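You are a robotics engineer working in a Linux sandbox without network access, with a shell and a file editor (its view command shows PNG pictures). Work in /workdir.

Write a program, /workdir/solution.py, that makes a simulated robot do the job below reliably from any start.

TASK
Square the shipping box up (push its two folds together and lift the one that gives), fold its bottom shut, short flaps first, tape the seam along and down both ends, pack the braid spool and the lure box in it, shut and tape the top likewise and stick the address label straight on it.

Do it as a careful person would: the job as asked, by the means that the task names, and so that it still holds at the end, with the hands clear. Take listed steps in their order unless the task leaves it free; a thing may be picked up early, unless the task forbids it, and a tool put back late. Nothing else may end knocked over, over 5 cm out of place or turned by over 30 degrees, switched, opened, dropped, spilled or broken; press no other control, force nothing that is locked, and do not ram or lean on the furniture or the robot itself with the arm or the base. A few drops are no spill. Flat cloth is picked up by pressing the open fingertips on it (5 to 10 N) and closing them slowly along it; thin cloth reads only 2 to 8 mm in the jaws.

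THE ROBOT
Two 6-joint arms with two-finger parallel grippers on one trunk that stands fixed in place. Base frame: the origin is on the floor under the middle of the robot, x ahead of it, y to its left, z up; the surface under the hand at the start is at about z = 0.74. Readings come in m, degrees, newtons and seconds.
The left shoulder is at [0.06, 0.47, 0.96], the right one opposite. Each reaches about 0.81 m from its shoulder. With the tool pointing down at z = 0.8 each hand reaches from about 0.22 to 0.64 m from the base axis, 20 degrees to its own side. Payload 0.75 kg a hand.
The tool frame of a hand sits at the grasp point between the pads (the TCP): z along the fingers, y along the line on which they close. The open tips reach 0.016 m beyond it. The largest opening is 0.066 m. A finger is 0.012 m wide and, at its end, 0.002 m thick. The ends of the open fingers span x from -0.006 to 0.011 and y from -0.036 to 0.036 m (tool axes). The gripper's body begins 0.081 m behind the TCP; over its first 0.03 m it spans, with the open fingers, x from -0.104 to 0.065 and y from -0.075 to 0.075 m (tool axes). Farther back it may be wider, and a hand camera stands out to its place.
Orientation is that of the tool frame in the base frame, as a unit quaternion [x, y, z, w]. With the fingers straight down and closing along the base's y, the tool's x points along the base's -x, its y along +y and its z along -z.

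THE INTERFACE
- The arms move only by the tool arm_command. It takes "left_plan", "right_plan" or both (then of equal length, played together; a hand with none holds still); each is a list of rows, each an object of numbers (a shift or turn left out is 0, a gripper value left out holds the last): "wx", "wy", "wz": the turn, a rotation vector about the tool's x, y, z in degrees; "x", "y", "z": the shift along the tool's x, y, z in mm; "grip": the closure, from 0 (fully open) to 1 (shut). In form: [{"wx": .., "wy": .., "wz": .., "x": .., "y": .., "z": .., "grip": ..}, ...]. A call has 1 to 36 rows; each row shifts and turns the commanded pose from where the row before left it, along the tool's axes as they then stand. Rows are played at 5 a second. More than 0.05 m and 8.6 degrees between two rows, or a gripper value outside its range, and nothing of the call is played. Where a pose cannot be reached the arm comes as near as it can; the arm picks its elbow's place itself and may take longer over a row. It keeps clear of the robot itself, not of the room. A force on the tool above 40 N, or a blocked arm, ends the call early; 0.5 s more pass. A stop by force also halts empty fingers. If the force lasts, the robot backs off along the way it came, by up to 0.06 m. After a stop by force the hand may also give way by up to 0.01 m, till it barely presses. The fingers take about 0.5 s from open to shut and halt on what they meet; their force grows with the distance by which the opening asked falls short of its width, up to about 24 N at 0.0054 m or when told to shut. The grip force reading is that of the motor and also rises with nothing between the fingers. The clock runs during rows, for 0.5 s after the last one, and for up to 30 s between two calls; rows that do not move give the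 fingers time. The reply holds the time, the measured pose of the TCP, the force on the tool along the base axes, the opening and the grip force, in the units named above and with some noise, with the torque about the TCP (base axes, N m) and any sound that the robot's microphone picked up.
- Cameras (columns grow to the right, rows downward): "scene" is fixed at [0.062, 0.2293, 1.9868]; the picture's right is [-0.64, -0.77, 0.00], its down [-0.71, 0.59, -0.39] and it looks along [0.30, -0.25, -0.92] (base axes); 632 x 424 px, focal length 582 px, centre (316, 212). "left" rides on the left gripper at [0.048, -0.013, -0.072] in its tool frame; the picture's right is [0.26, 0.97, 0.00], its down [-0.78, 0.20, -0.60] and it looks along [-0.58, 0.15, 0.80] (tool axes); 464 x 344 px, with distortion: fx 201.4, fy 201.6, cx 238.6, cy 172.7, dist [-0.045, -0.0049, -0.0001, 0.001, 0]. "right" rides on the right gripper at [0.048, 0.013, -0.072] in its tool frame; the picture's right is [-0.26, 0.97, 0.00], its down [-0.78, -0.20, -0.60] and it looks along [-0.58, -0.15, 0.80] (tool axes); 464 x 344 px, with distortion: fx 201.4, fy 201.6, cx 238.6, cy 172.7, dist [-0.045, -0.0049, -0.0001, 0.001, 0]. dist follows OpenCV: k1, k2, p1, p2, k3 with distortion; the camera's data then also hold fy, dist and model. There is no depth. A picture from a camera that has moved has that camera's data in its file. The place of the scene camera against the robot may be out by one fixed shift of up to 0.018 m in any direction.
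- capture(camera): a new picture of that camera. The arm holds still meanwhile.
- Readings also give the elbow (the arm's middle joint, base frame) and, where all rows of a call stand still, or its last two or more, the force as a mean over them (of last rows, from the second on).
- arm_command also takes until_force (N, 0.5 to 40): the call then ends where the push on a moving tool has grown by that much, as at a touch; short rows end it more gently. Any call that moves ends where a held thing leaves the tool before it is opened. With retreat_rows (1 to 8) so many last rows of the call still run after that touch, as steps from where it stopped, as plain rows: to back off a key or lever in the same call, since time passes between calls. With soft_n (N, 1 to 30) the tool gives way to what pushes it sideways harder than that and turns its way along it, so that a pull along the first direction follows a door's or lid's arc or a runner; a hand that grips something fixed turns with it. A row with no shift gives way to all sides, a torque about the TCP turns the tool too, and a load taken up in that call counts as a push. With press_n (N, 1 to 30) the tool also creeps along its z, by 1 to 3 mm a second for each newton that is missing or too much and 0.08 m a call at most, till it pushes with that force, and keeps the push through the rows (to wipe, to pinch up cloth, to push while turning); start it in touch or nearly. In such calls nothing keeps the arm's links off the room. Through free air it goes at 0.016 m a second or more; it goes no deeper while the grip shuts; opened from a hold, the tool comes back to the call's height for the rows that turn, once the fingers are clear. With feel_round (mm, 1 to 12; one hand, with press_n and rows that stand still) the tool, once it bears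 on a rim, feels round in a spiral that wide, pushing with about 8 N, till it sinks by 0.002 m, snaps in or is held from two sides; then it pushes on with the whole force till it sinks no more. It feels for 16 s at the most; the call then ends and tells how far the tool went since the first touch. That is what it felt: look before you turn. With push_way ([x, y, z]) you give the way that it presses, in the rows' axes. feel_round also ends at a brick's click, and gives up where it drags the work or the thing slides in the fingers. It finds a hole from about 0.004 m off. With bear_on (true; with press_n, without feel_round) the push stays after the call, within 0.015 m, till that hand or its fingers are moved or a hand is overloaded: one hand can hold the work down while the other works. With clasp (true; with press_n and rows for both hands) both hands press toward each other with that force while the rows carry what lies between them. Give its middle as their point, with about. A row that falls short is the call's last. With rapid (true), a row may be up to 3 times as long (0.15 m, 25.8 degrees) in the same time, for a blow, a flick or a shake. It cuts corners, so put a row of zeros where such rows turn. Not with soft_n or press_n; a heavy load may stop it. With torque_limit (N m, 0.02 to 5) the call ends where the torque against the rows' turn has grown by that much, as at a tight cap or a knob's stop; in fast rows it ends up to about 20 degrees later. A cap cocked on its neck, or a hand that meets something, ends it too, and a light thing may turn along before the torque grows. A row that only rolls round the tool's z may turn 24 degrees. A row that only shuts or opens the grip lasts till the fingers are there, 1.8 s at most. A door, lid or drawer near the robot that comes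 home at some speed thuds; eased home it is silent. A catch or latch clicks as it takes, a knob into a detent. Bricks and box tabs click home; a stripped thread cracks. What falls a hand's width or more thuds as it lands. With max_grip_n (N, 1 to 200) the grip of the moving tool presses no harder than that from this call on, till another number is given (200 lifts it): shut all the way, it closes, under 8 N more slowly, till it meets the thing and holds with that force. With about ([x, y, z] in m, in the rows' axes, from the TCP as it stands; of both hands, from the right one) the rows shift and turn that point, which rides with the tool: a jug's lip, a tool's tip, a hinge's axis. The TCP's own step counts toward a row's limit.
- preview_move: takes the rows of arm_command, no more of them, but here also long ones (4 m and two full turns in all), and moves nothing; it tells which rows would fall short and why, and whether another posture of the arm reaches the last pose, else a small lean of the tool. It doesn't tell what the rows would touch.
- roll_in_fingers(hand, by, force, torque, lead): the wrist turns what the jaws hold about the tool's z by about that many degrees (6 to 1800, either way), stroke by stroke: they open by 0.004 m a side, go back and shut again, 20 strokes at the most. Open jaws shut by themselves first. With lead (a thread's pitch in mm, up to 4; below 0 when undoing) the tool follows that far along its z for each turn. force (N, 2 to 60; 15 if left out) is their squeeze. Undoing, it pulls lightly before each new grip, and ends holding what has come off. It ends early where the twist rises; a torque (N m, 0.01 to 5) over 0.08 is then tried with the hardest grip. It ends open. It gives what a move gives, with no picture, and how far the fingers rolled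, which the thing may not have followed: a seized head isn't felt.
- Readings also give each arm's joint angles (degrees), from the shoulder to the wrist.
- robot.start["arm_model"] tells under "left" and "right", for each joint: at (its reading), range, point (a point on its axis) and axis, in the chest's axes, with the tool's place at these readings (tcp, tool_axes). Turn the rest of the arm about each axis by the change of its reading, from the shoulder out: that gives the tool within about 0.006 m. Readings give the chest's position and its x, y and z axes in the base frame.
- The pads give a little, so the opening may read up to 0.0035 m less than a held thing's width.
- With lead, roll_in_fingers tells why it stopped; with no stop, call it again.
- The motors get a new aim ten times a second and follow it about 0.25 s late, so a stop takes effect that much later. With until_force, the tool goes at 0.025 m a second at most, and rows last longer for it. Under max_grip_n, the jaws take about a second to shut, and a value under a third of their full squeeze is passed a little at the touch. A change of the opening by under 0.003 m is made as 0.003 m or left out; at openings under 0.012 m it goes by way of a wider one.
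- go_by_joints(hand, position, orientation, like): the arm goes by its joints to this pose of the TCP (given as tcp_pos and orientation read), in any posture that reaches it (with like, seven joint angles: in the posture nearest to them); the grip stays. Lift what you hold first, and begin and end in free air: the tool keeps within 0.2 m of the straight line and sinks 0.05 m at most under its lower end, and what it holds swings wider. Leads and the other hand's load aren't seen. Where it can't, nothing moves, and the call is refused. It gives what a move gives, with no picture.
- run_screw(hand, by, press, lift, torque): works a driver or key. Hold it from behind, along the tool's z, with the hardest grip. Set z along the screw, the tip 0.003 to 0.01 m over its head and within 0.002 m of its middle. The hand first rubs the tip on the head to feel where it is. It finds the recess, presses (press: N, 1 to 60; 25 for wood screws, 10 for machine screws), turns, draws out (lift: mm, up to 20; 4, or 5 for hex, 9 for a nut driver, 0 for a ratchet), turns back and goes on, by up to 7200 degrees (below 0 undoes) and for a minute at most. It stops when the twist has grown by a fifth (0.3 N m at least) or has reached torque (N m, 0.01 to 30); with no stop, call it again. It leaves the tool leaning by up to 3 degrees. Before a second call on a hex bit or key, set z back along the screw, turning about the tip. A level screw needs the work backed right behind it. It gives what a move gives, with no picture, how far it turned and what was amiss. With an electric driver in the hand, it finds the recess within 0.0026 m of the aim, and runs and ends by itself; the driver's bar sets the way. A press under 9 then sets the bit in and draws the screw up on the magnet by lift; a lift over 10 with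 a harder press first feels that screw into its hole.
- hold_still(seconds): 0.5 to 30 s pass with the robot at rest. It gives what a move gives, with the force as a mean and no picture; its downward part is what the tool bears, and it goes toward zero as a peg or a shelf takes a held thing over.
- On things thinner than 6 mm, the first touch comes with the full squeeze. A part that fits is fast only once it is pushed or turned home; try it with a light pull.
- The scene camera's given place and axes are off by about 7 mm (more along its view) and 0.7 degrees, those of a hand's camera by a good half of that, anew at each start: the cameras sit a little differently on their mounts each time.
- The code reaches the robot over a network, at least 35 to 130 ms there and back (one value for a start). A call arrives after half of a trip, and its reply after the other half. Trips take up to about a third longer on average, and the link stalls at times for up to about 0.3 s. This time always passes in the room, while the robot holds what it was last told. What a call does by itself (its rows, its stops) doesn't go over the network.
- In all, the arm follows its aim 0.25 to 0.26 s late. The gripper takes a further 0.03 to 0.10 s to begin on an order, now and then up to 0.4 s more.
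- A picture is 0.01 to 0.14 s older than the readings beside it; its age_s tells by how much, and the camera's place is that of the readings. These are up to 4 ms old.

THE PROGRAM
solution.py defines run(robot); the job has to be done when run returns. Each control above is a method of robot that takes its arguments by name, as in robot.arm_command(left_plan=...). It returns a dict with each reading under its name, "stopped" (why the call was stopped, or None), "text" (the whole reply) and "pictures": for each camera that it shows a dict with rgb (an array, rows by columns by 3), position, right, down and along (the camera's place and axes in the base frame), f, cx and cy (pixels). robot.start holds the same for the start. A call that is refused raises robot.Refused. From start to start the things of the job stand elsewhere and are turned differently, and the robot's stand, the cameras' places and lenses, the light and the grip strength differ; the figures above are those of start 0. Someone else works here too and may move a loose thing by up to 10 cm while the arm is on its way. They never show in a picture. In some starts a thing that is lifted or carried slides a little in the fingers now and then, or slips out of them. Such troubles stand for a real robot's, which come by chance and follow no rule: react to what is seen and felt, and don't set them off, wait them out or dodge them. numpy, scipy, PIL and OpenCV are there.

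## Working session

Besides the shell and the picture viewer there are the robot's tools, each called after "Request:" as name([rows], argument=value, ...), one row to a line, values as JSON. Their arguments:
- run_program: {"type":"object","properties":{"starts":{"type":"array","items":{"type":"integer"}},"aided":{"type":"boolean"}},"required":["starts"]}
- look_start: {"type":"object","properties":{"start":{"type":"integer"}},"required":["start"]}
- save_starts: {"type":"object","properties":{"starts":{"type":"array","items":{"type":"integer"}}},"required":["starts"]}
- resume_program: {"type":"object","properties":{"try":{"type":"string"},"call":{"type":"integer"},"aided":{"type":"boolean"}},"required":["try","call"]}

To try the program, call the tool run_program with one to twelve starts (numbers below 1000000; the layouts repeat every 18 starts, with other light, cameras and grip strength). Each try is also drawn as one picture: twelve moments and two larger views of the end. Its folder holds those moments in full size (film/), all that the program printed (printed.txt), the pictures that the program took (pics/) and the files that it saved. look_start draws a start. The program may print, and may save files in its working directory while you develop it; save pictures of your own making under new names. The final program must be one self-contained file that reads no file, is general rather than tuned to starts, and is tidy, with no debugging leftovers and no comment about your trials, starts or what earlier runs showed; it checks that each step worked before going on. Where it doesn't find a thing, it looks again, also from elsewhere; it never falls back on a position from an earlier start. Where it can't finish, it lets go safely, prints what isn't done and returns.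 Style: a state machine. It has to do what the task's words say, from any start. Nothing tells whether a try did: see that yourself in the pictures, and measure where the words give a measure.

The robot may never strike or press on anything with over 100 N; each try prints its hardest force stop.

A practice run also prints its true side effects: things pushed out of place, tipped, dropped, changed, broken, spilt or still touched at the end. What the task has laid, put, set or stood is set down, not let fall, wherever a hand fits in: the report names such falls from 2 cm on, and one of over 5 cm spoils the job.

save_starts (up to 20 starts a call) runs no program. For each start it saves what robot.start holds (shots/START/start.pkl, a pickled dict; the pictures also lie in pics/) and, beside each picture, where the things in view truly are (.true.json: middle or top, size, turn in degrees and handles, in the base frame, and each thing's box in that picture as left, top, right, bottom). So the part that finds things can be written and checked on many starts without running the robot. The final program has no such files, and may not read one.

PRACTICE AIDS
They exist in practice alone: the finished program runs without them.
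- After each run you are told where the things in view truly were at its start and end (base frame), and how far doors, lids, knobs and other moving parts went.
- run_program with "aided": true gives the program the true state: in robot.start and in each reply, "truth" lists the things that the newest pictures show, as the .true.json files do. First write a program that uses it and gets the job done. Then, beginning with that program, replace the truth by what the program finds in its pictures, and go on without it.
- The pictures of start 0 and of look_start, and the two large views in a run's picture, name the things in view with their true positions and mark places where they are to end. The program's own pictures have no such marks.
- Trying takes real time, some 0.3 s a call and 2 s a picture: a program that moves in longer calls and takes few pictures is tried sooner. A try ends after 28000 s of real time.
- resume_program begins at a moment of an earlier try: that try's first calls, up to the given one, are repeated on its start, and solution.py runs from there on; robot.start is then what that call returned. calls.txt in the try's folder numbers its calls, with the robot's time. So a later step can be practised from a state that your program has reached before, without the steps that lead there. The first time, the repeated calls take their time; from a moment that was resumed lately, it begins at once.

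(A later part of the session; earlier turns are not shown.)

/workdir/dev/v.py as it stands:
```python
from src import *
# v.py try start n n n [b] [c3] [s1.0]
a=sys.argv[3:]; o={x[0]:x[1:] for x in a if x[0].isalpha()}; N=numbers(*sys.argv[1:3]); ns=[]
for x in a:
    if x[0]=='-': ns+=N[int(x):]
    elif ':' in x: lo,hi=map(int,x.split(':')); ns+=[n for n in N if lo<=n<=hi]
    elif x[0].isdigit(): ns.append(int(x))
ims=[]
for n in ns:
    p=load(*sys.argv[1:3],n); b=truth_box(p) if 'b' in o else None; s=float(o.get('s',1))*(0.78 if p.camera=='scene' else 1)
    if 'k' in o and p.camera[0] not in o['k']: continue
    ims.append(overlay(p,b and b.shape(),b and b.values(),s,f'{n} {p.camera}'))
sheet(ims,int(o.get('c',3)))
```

Request:
resume_program(try="089_start0", call=329, aided=true)

```text
start 0: the program ran to its end; ended at 864 s after 24 calls; force stops 0; side effects: none; picture: runs/090_start0/film.png
truly, at the start (base frame, m): shipping box middle [0.4, -0.09, 0.742], turned -90.0 degrees; braid spool middle [0.358, 0.067, 0.76], turned -87.0 degrees; shipping box inside top [0.355, -0.09, 0.828], turned -90.0 degrees; lure box middle [0.29, 0.14, 0.757], turned -87.0 degrees; address label middle [0.52, 0.14, 0.815], turned -90.0 degrees; shipping box front bottom flap middle [0.306, -0.09, 0.742], turned to 0.0 degrees (shut 90.0, open 0.0); shipping box left bottom flap middle [0.31, -0.055, 0.749], turned to 0.0 degrees (shut 90.0, open 0.0); shipping box back bottom flap middle [0.306, -0.26, 0.752], turned to 0.0 degrees (shut 90.0, open 0.0); shipping box left wall middle [0.4, -0.055, 0.749], turned to 2.0 degrees (shut 90.0, open 0.0); shipping box back wall middle [0.4, -0.26, 0.752], turned to 178.0 degrees (shut 90.0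, open 0.0); shipping box front top flap middle [0.494, -0.09, 0.742], turned to 0.0 degrees (shut 90.0, open 0.0); shipping box left top flap middle [0.49, -0.055, 0.749], turned to 0.0 degrees (shut 90.0, open 0.0); shipping box back top flap middle [0.494, -0.26, 0.752], turned to 0.0 degrees (shut 90.0, open 0.0); label feeder middle [0.546, 0.14, 0.777], turned -90.0 degrees; red tape gun middle [0.414, -0.491, 0.769], turned 10.0 degrees; leaflet middle [0.734, -0.175, 0.873], turned -90.0 degrees
truly, at the end (base frame, m): shipping box middle [0.442, -0.039, 0.792], turned -35.0 degrees; braid spool middle [0.406, -0.151, 0.766], turned -126.0 degrees; shipping box inside top [0.393, -0.11, 0.748], turned -35.0 degrees; lure box middle [0.363, -0.092, 0.765], turned -123.0 degrees; address label middle [0.52, 0.14, 0.815], turned -90.0 degrees; shipping box left top flap middle [0.33, -0.065, 0.853], turned to 71.9 degrees (shut 90.0, open 0.0); shipping box right top flap middle [0.461, -0.159, 0.852], turned to 72.8 degrees (shut 90.0, open 0.0); shipping box left wall middle [0.295, -0.043, 0.792], turned to 87.7 degrees (shut 90.0, open 0.0); shipping box right wall middle [0.496, -0.181, 0.792], turned to 87.7 degrees (shut 90.0, open 0.0); shipping box back top flap middle [0.349, -0.185, 0.886], turned to 0.4 degrees (shut 90.0, open 0.0); shipping box front top flap middle [0.442, -0.039, 0.886], turned to 0.4 degrees (shut 90.0, open 0.0); shipping box left bottom flap middle [0.332, -0.066, 0.745], turned to 89.7 degrees (shut 90.0, open 0.0); shipping box right bottom flap middle [0.46, -0.158, 0.745], turned to 89.7 degrees (shut 90.0, open 0.0); shipping box back wall middle [0.349, -0.185, 0.792], turned to 92.3 degrees (shut 90.0, open 0.0);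 shipping box front bottom flap middle [0.418, -0.074, 0.742], turned to 90.0 degrees (shut 90.0, open 0.0); shipping box back bottom flap middle [0.374, -0.15, 0.742], turned to 90.0 degrees (shut 90.0, open 0.0)
truly, parts that move: shipping box front bottom flap turns from 90 (shut) to 0 (open) degrees: 0 at the start, 0 to 90.3 on the way, 90 at the end; shipping box left bottom flap turns from 90 (shut) to 0 (open) degrees: 0 at the start, 0 to 90 on the way, 89.7 at the end; shipping box back bottom flap turns from 90 (shut) to 0 (open) degrees: 0 at the start, 0 to 90.2 on the way, 90 at the end; shipping box left wall turns from 90 (shut) to 0 (open) degrees: 2 at the start, 2 to 87.8 on the way, 87.7 at the end; shipping box back wall turns from 90 (shut) to 0 (open) degrees: 178 at the start, 92.3 to 178 on the way, 92.3 at the end; shipping box front top flap turns from 90 (shut) to 0 (open) degrees: 0 at the start, 0 to 1.8 on the way, 0.4 at the end; shipping box left top flap turns from 90 (shut) to 0 (open) degrees: 0 at the start, -0.1 to 119.9 on the way, 71.9 at the end; shipping box back top flap turns from 90 (shut) to 0 (open) degrees: 0 at the start, 0 to 2.8 on the way, 0.4 at the end
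```

```bash
cd /workdir && grep '^IN\|^OUT' runs/090*/log.txt; cd dev; python3 v.py 89 0 257 264 276 293 305 328 kl s0.65 c6
```

```text
IN 0 [  0.4 119.7   0.4 119.9]
OUT [ 0.4 71.8  0.4 70.7]
IN 1 [  0.4 119.3   0.4 119.5]
OUT [ 0.4 71.8  0.4 71.8]
IN 3 [  0.4 120.5   0.4 117.5]
OUT [ 0.4 72.8  0.4 71.9]
IN 0 [  0.4 119.1   0.4 115.8]
OUT [ 0.4 72.8  0.4 71.9]
IN 0 [  0.4 119.3   0.4 119.2]
OUT [ 0.4 72.8  0.4 71.9]
IN 0 [  0.4 119.5   0.4 119.2]
OUT [ 0.4 72.8  0.4 71.9]
OUT [ 0.4 72.8  0.4 71.9]
```

```bash
cd /workdir && wc src/*.py && cat src/a_core.py
```

```text
  418  2199 17122 src/a_core.py
  448  2754 22885 src/b_see.py
  148   934  6137 src/c_poses.py
  605  3258 29879 src/d_job.py
 1619  9145 76023 total
"""Squares a flat shipping box, tapes its bottom, packs it, tapes its top and labels it.

The program first calibrates both arms and all cameras on the flat box. From then on it works in
one true frame, finds things by fitting their outlines in the pictures, and runs a state machine
in which every state checks its result before it names the next one.
"""
import itertools
import math
from collections import namedtuple

import cv2
import numpy as np
from scipy.spatial.transform import Rotation

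# ---------------------------------------------------------------------------------- geometry

X, Y, Z = np.eye(3)
TABLE = 0.74
HANDS = ('left', 'right')


class Trouble(Exception):
    """A step cannot be carried out."""


def V(*values):
    return np.array(values, float)


def unit(v):
    return np.asarray(v, float) / np.linalg.norm(v)


def sind(degrees):
    return math.sin(math.radians(degrees))


def cosd(degrees):
    return math.cos(math.radians(degrees))


def heading(v):
    return math.degrees(math.atan2(v[1], v[0]))


def wrap(degrees, period=360):
    return (degrees + period / 2) % period - period / 2


def turn(vector):
    """The rotation matrix of a rotation vector in degrees."""
    return cv2.Rodrigues(np.radians(np.asarray(vector, float)))[0]


def rot(axis, degrees):
    return turn(unit(axis) * degrees)


def turn_of(R):
    return np.degrees(Rotation.from_matrix(R).as_rotvec())


def frame_y(z, y):
    """Axes with the given z, and y as near to the given one as that allows."""
    z = unit(z)
    y = unit(y - z * (y @ z))
    return np.column_stack([np.cross(y, z), y, z])


def frame_x(z, x):
    """Axes with the given z, and x as near to the given one as that allows."""
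    z = unit(z)
    x = unit(x - z * (x @ z))
    return np.column_stack([x, np.cross(z, x), z])


DOWN = frame_y(-Z, Y)
TIP = V(0, 0, 0.016)


def lean(toward, degrees, R=DOWN):
    """The tool axes R with the wrist leaning toward a level direction."""
    return rot(np.cross(Z, toward), degrees) @ R


def at(point, R, offset=TIP):
    """The tool pose that puts the fingertips (or another point of the tool) on a point."""
    return point - R @ offset, R


def shifted(pose, by):
    return pose[0] + by, pose[1]


def backed(pose, by):
    return shifted(pose, -by * pose[1][:, 2])


def blend(a, b, part):
    return a[0] + (b[0] - a[0]) * part, a[1] @ turn(turn_of(a[1].T @ b[1]) * part)


def steps_between(a, b, shift, angle):
    return max(1, math.ceil(np.linalg.norm(b[0] - a[0]) / shift),
               math.ceil(np.linalg.norm(turn_of(a[1].T @ b[1])) / angle))


def line(a, b, n):
    return [blend(a, b, k / n) for k in range(1, n + 1)]


def chain(start, poses, shift=0.03, angle=6.0):
    path = []
    for pose in poses:
        path += line(start, pose, steps_between(start, pose, shift, angle))
        start = pose
    return path


# -------------------------------------------------------------------------------- kinematics

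SHOULDER = {'left': V(0.06, 0.47, 0.96), 'right': V(0.06, -0.47, 0.96)}
READING_SIGN = {'left': V(-1, 1, 1, -1, 1, -1), 'right': np.ones(6)}
UPPER_ARM, FOREARM, HAND, ELBOW_KINK, REACH = 0.3059, 0.300, 0.1998, 11.31, 0.598
LOW, HIGH = V(-175, -104, 2, -175, -105, -175), V(175, 70, 178, 175, 126, 175)


def fk(hand, q):
    """The TCP, the tool's axes, the elbow and the wrist at the joint angles q."""
    waist = turn(Z * q[0])
    elbow = SHOULDER[hand] + waist @ turn(Y * (q[1] + ELBOW_KINK)) @ Z * UPPER_ARM
    fore = waist @ turn(Y * (q[1] + q[2]))
    wrist = elbow + fore @ Z * FOREARM
    R = fore @ turn(Z * q[3]) @ turn(Y * q[4]) @ turn(Z * q[5])
    return wrist + R @ Z * HAND, R, elbow, wrist


def stretch(hand, pose):
    return np.linalg.norm(pose[0] - HAND * pose[1][:, 2] - SHOULDER[hand])


def ik(hand, pose, near=None):
    """The joint angles that come nearest to a pose; of the two wrists, the one like `near`."""
    w = pose[0] - HAND * pose[1][:, 2] - SHOULDER[hand]
    d = np.clip(np.linalg.norm(w), 0.06, UPPER_ARM + FOREARM - 0.001)
    bend = 180 - math.degrees(math.acos((UPPER_ARM ** 2 + FOREARM ** 2 - d * d) / (2 * UPPER_ARM * FOREARM)))
    raised = math.degrees(math.atan2(math.hypot(w[0], w[1]), w[2])
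                          - math.acos((UPPER_ARM ** 2 + d * d - FOREARM ** 2) / (2 * UPPER_ARM * d)))
    M = (turn(Z * heading(w)) @ turn(Y * (raised + bend))).T @ pose[1]
    roll, pitch = heading(M[:, 2]), math.degrees(math.acos(np.clip(M[2, 2], -1, 1)))
    twist = heading((-M[2, 0], M[2, 1]))
    arm = [heading(w), raised - ELBOW_KINK, bend + ELBOW_KINK]
    both = V(*arm, roll, pitch, twist), V(*arm, wrap(roll + 180), -pitch, wrap(twist + 180))
    return both[0] if near is None else min(both, key=lambda q: np.abs(q - near).sum())


def margin(hand, pose):
    """Roughly how many degrees are left to the nearest limit of the arm at this pose."""
    q = ik(hand, pose)
    return min(np.min(q - LOW), np.min(HIGH - q), (REACH - stretch(hand, pose)) * 300)


def jacobian(hand, q):
    p, R, elbow, wrist = fk(hand, q)
    waist = turn(Z * q[0])
    fore = waist @ turn(Y * (q[1] + q[2]))
    axes = np.array([Z, waist @ Y, waist @ Y, fore @ Z, fore @ turn(Z * q[3]) @ Y, R @ Z])
    points = np.array([SHOULDER[hand], SHOULDER[hand], elbow, wrist, wrist, wrist])
    return np.vstack([np.cross(axes, p - points).T, axes.T])


def slab(x0, x1, y0, y1, z0, z1):
    """A block as its middle, axes and half sizes."""
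    return V(x0 + x1, y0 + y1, z0 + z1) / 2, np.eye(3), V(x1 - x0, y1 - y0, z1 - z0) / 2


def rod(a, b, radius):
    along = unit(b - a)
    return (a + b) / 2, frame_y(along, X if abs(along[0]) < 0.9 else Y), V(radius, radius, np.linalg.norm(b - a) / 2)


def blocks(slabs, p=np.zeros(3), R=np.eye(3)):
    """Blocks given in the frame (p, R), as three arrays in the outer frame."""
    middles, axes, halves = (np.array(column) for column in zip(*slabs))
    return p + middles @ R.T, R @ axes, halves


def joined(*groups):
    return tuple(np.concatenate(column) for column in zip(*groups))


def finger_slabs(opening):
    slabs = [slab(-0.03, 0.03, -0.08, 0.08, -0.11, -0.078)]
    for side, (z0, z1, thick, wide) in itertools.product((1, -1), (
            (-0.01, 0.019, 0.009, 0.012), (-0.035, -0.01, 0.018, 0.02), (-0.08, -0.035, 0.04, 0.027))):
        slabs.append(slab(-wide, wide, *sorted((side * (opening / 2 - 0.003), side * (opening / 2 + thick))), z0, z1))
    return slabs


BODY_SLABS = [slab(0.03, 0.075, -0.035, 0.035, -0.11, -0.065), slab(-0.115, -0.03, -0.035, 0.035, -0.155, -0.1),
              slab(-0.045, 0.045, -0.045, 0.045, -0.23, -0.11)]
HAND_POINTS = np.array([(x, side * y, z) for side in (1, -1) for x, y, z in (
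    (0, 0.036, 0.016), (0, 0.046, -0.012), (0, 0.066, -0.05), (0, 0.075, -0.09), (0.065, 0.025, -0.065),
    (0.065, 0.025, -0.11), (-0.11, 0.025, -0.105), (-0.11, 0.025, -0.15), (0, 0.04, -0.2))])


def hand_points(pose):
    return pose[0] + HAND_POINTS @ pose[1].T


def clearance(pose, solids):
    """How far the open hand stays from some blocks."""
    middles, axes, halves = solids
    return (np.abs((hand_points(pose) - middles[:, None]) @ axes) - halves[:, None]).max(2).min()


# ------------------------------------------------------------------------------------ motion

STIFFNESS = V(43, 265, 227, 78, 37, 10.4)       # N m per radian of each joint
FRICTION_LAG = V(0.3, 0.55, 0.5, 0.3, 0.15, 0.3)  # degrees by which each joint trails its aim
MOST_LOAD = V(7, 0.5, 0.5, 7, 3, 0)
WRENCH_STEP = V(1, 1, 2, 0.25, 0.25, 0.25)


class Arm:
    """Turns the true poses that are wanted of one arm into the poses to command.

    The command leads the wanted pose by the arm's calibration, its sag, its friction, and the
    give of its soft joints under the force that the hand is to exert.
    """

    def __init__(self, hand):
        self.hand = hand
        self.zero, self.base = np.zeros(6), np.zeros(3)
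        self.way, self.bias, self.load, self.load_goal, self.wrench, self.wrench_goal = np.zeros((6, 6))
        self.q = self.want = self.command = None

    def true_pose(self, q):
        p, R = fk(self.hand, q)[:2]
        return p + self.base, R

    def joints(self, pose, near=None):
        return ik(self.hand, shifted(pose, -self.base), near)

    def sag(self, q):
        p, _, elbow, wrist = fk(self.hand, q)
        out = turn(Z * q[0]) @ X
        upper, fore, tool = (elbow - SHOULDER[self.hand]) @ out, (wrist - elbow) @ out, (p - wrist) @ out
        return V(0, 0.4 - 3.2 * upper - 3.0 * fore - 1.3 * tool, -0.55, 0, -0.17 - 2.3 * tool, 0)

    def aim(self, pose):
        q = self.joints(pose, self.q)
        self.way = np.clip(self.way + (q - self.q) / 0.3, -1, 1)
        self.load = self.load + np.clip(self.load_goal - self.load, -0.7, 0.7)
        self.wrench = self.wrench + np.clip(self.wrench_goal - self.wrench, -WRENCH_STEP, WRENCH_STEP)
        give = np.degrees(jacobian(self.hand, q).T @ self.wrench / STIFFNESS)
        motor = q - self.zero + give + self.sag(q) + FRICTION_LAG * self.way + self.bias + self.load
        motor = np.clip(motor, np.maximum(LOW + 1.5, V(-180, -180, ELBOW_KINK + 9, -180, -180, -180)), HIGH - 1.5)
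        self.q, self.want, self.command = q, pose, fk(self.hand, motor)[:2]
        return self.command


class Blocked(Trouble):
    """A move was cut short."""


class Body:
    """The two arms, moved along paths of true poses."""

    def __init__(self, robot):
        self.robot, self.last, self.heard = robot, robot.start, []
        self.arms = {hand: Arm(hand) for hand in HANDS}
        for hand, arm in self.arms.items():
            arm.q, arm.want = self.joints(hand), self.pose(hand)
            arm.command = arm.want

    def call(self, name, **arguments):
        reply = getattr(self.robot, name)(**arguments)
        if 'left_tcp_pos' in reply:
            self.last = reply
        self.heard += [row for row in reply['text'].split('\n') if 'heard' in row]
        return reply

    def read_pose(self, hand):
        return np.array(self.last[hand + '_tcp_pos']), Rotation.from_quat(self.last[hand + '_orientation']).as_matrix()

    def read_joints(self, hand):
        rough = np.delete(self.last[hand + '_joint angles'], 2) * READING_SIGN[hand]
        q = ik(hand, self.read_pose(hand), rough)
        return q if abs(q[4]) > 5 else rough

    def joints(self, hand):
        return self.read_joints(hand) + self.arms[hand].zero

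    def pose(self, hand):
        return self.arms[hand].true_pose(self.joints(hand))

    def want(self, hand):
        return self.arms[hand].want

    def lag(self, hand):
        """Where the hand is, from where it is wanted."""
        return self.pose(hand)[0] - self.want(hand)[0]

    def opening(self, hand):
        return self.last[hand + '_gripper_width']

    def outline(self, seen_by):
        """Blocks round all of the robot that can hide things from a camera."""
        groups = []
        for hand in HANDS:
            _, _, elbow, wrist = fk(hand, self.joints(hand))
            own = hand == seen_by
            groups.append(blocks(finger_slabs(self.opening(hand)) + BODY_SLABS * (not own), *self.pose(hand)))
            groups.append(blocks([rod(SHOULDER[hand], elbow, 0.045), rod(elbow, wrist, 0.04)]))
        return joined(*groups)

    def reset(self, hand, pose=None):
        """Goes through free air to a pose by the joints, which also renews the commanded pose."""
        arm = self.arms[hand]
        pose = pose or self.pose(hand)
        arm.bias, arm.load, arm.load_goal, arm.wrench, arm.wrench_goal = np.zeros((5, 6))
        arm.q = arm.joints(pose)
        p, R = arm.aim(pose)
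        self.call('go_by_joints', hand=hand, position=p.tolist(), orientation=Rotation.from_matrix(R).as_quat().tolist(),
                  like=np.insert(arm.q * READING_SIGN[hand], 2, 0).tolist())

    def play(self, grip=None, max_grip_n=None, **paths):
        """Plays a path for one or both hands; `grip` gives a hand one closure, or one for each pose."""
        n = max(map(len, paths.values()))
        rows = {hand: [] for hand in paths}
        for i in range(n):
            legs = {hand: (self.want(hand), path[min(i, len(path) - 1)]) for hand, path in paths.items()}
            parts = max(steps_between(*leg, 0.034, 6.2) for leg in legs.values())
            for part in range(1, parts + 1):
                aims = {hand: (self.arms[hand].command, self.arms[hand].aim(blend(*leg, part / parts)))
                        for hand, leg in legs.items()}
                count = max(steps_between(*pair, 0.048, 8.4) for pair in aims.values())
                for hand, pair in aims.items():
                    poses = [pair[0]] + line(*pair, count)
                    for (p0, R0), (p1, R1) in zip(poses, poses[1:]):
                        values = np.r_[R0.T @ (p1 - p0) * 1000, turn_of(R0.T @ R1)].tolist()
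                        row = dict(zip(('x', 'y', 'z', 'wx', 'wy', 'wz'), values))
                        if grip and hand in grip:
                            row['grip'] = float(np.broadcast_to(grip[hand], n)[i])
                        rows[hand].append(row)
        extra = {'max_grip_n': max_grip_n} if max_grip_n else {}
        for first in range(0, max(map(len, rows.values())), 36):
            reply = self.call('arm_command', **{hand + '_plan': plan[first:first + 36] for hand, plan in rows.items()}, **extra)
            if reply['stopped'] or 'out of reach' in reply['text']:
                for hand in paths:
                    arm = self.arms[hand]
                    arm.q, arm.want, arm.command = self.joints(hand), self.pose(hand), self.read_pose(hand)
                raise Blocked(reply['stopped'] or 'a pose was out of reach')

    def move(self, step=0.03, rows=1, grip=None, max_grip_n=None, **goals):
        """Takes one or both hands straight to their goals."""
        for hand in grip or {}:
            goals.setdefault(hand, self.want(hand))
        n = max(rows, *(steps_between(self.want(hand), goal, step, 6.0) for hand, goal in goals.items()))
        self.play(grip, max_grip_n, **{hand: line(self.want(hand), goal, n) for hand, goal in goals.items()})

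    def shift(self, step=0.03, **shifts):
        self.move(step, **{hand: shifted(self.want(hand), by) for hand, by in shifts.items()})

    def grip(self, force=None, **closures):
        self.move(rows=6 if force else 4, grip=closures, max_grip_n=force)

    def joint_path(self, hand, goal, floor):
        """A path that is straight in the joints, raised where the hand would sink below the floor."""
        arm = self.arms[hand]
        q0, q1 = arm.q, arm.joints(goal)
        n = math.ceil(np.linalg.norm(q1 - q0) / 6) + 1
        path = [arm.true_pose(q0 + (q1 - q0) * k / n) for k in range(n + 1)]
        points = np.array([hand_points(pose) for pose in path])
        lowest = points[..., 2].min(1)
        ramps = [lowest[end] + 2 * np.linalg.norm((points - points[end])[..., :2], axis=2).max(1) for end in (0, -1)]
        floors = np.minimum(floor, np.minimum(*ramps))
        return [shifted(pose, Z * lift) for pose, lift in zip(path, np.maximum(floors - lowest, 0))][1:]

    def swing(self, floor=1.0, grip=None, **goals):
        """Takes one or both hands through free air to their goals, whatever turn that needs."""
        self.play(grip, **{hand: self.joint_path(hand, goal, floor) for hand, goal in goals.items()})

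    def settle(self, *hands, within=0.0015):
        """Takes out what is left between the wanted and the measured poses, in free air."""
        for _ in range(2):
            off = [hand for hand in hands if np.linalg.norm(self.lag(hand)) > within]
            for hand in off:
                arm = self.arms[hand]
                error = np.clip(arm.q - self.joints(hand), -1.0, 1.0)
                error *= np.abs(error) > 0.08
                arm.way = np.where(error != 0, np.sign(error), arm.way)
                arm.bias = np.clip(arm.bias + 0.5 * error, -1.0, 1.0)
            if off:
                self.play(**{hand: [self.want(hand)] * 2 for hand in off})

    def track(self, every=3, **paths):
        """Plays paths against a side load, which it learns on the way from the joints' give."""
        for first in range(0, max(map(len, paths.values())), every):
            self.play(**{hand: path[first:first + every] or path[-1:] for hand, path in paths.items()})
            for hand in paths:
                arm = self.arms[hand]
                arm.load_goal = np.clip(arm.load + 0.9 * (arm.q - self.joints(hand)), -MOST_LOAD, MOST_LOAD)

    def exert(self, hand, *forces):
        """From the next move on the hand exerts these forces, each given with its offset from the TCP."""
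        self.arms[hand].wrench_goal = sum((np.r_[f, np.cross(offset, f)] for f, offset in forces), np.zeros(6))

    def press(self, hand, force):
        self.exert(hand, (force, np.zeros(3)))

    def relax(self, *hands):
        for hand in hands:
            self.arms[hand].load_goal, self.arms[hand].wrench_goal = np.zeros((2, 6))

    def wait(self, seconds):
        self.call('hold_still', seconds=seconds)
```

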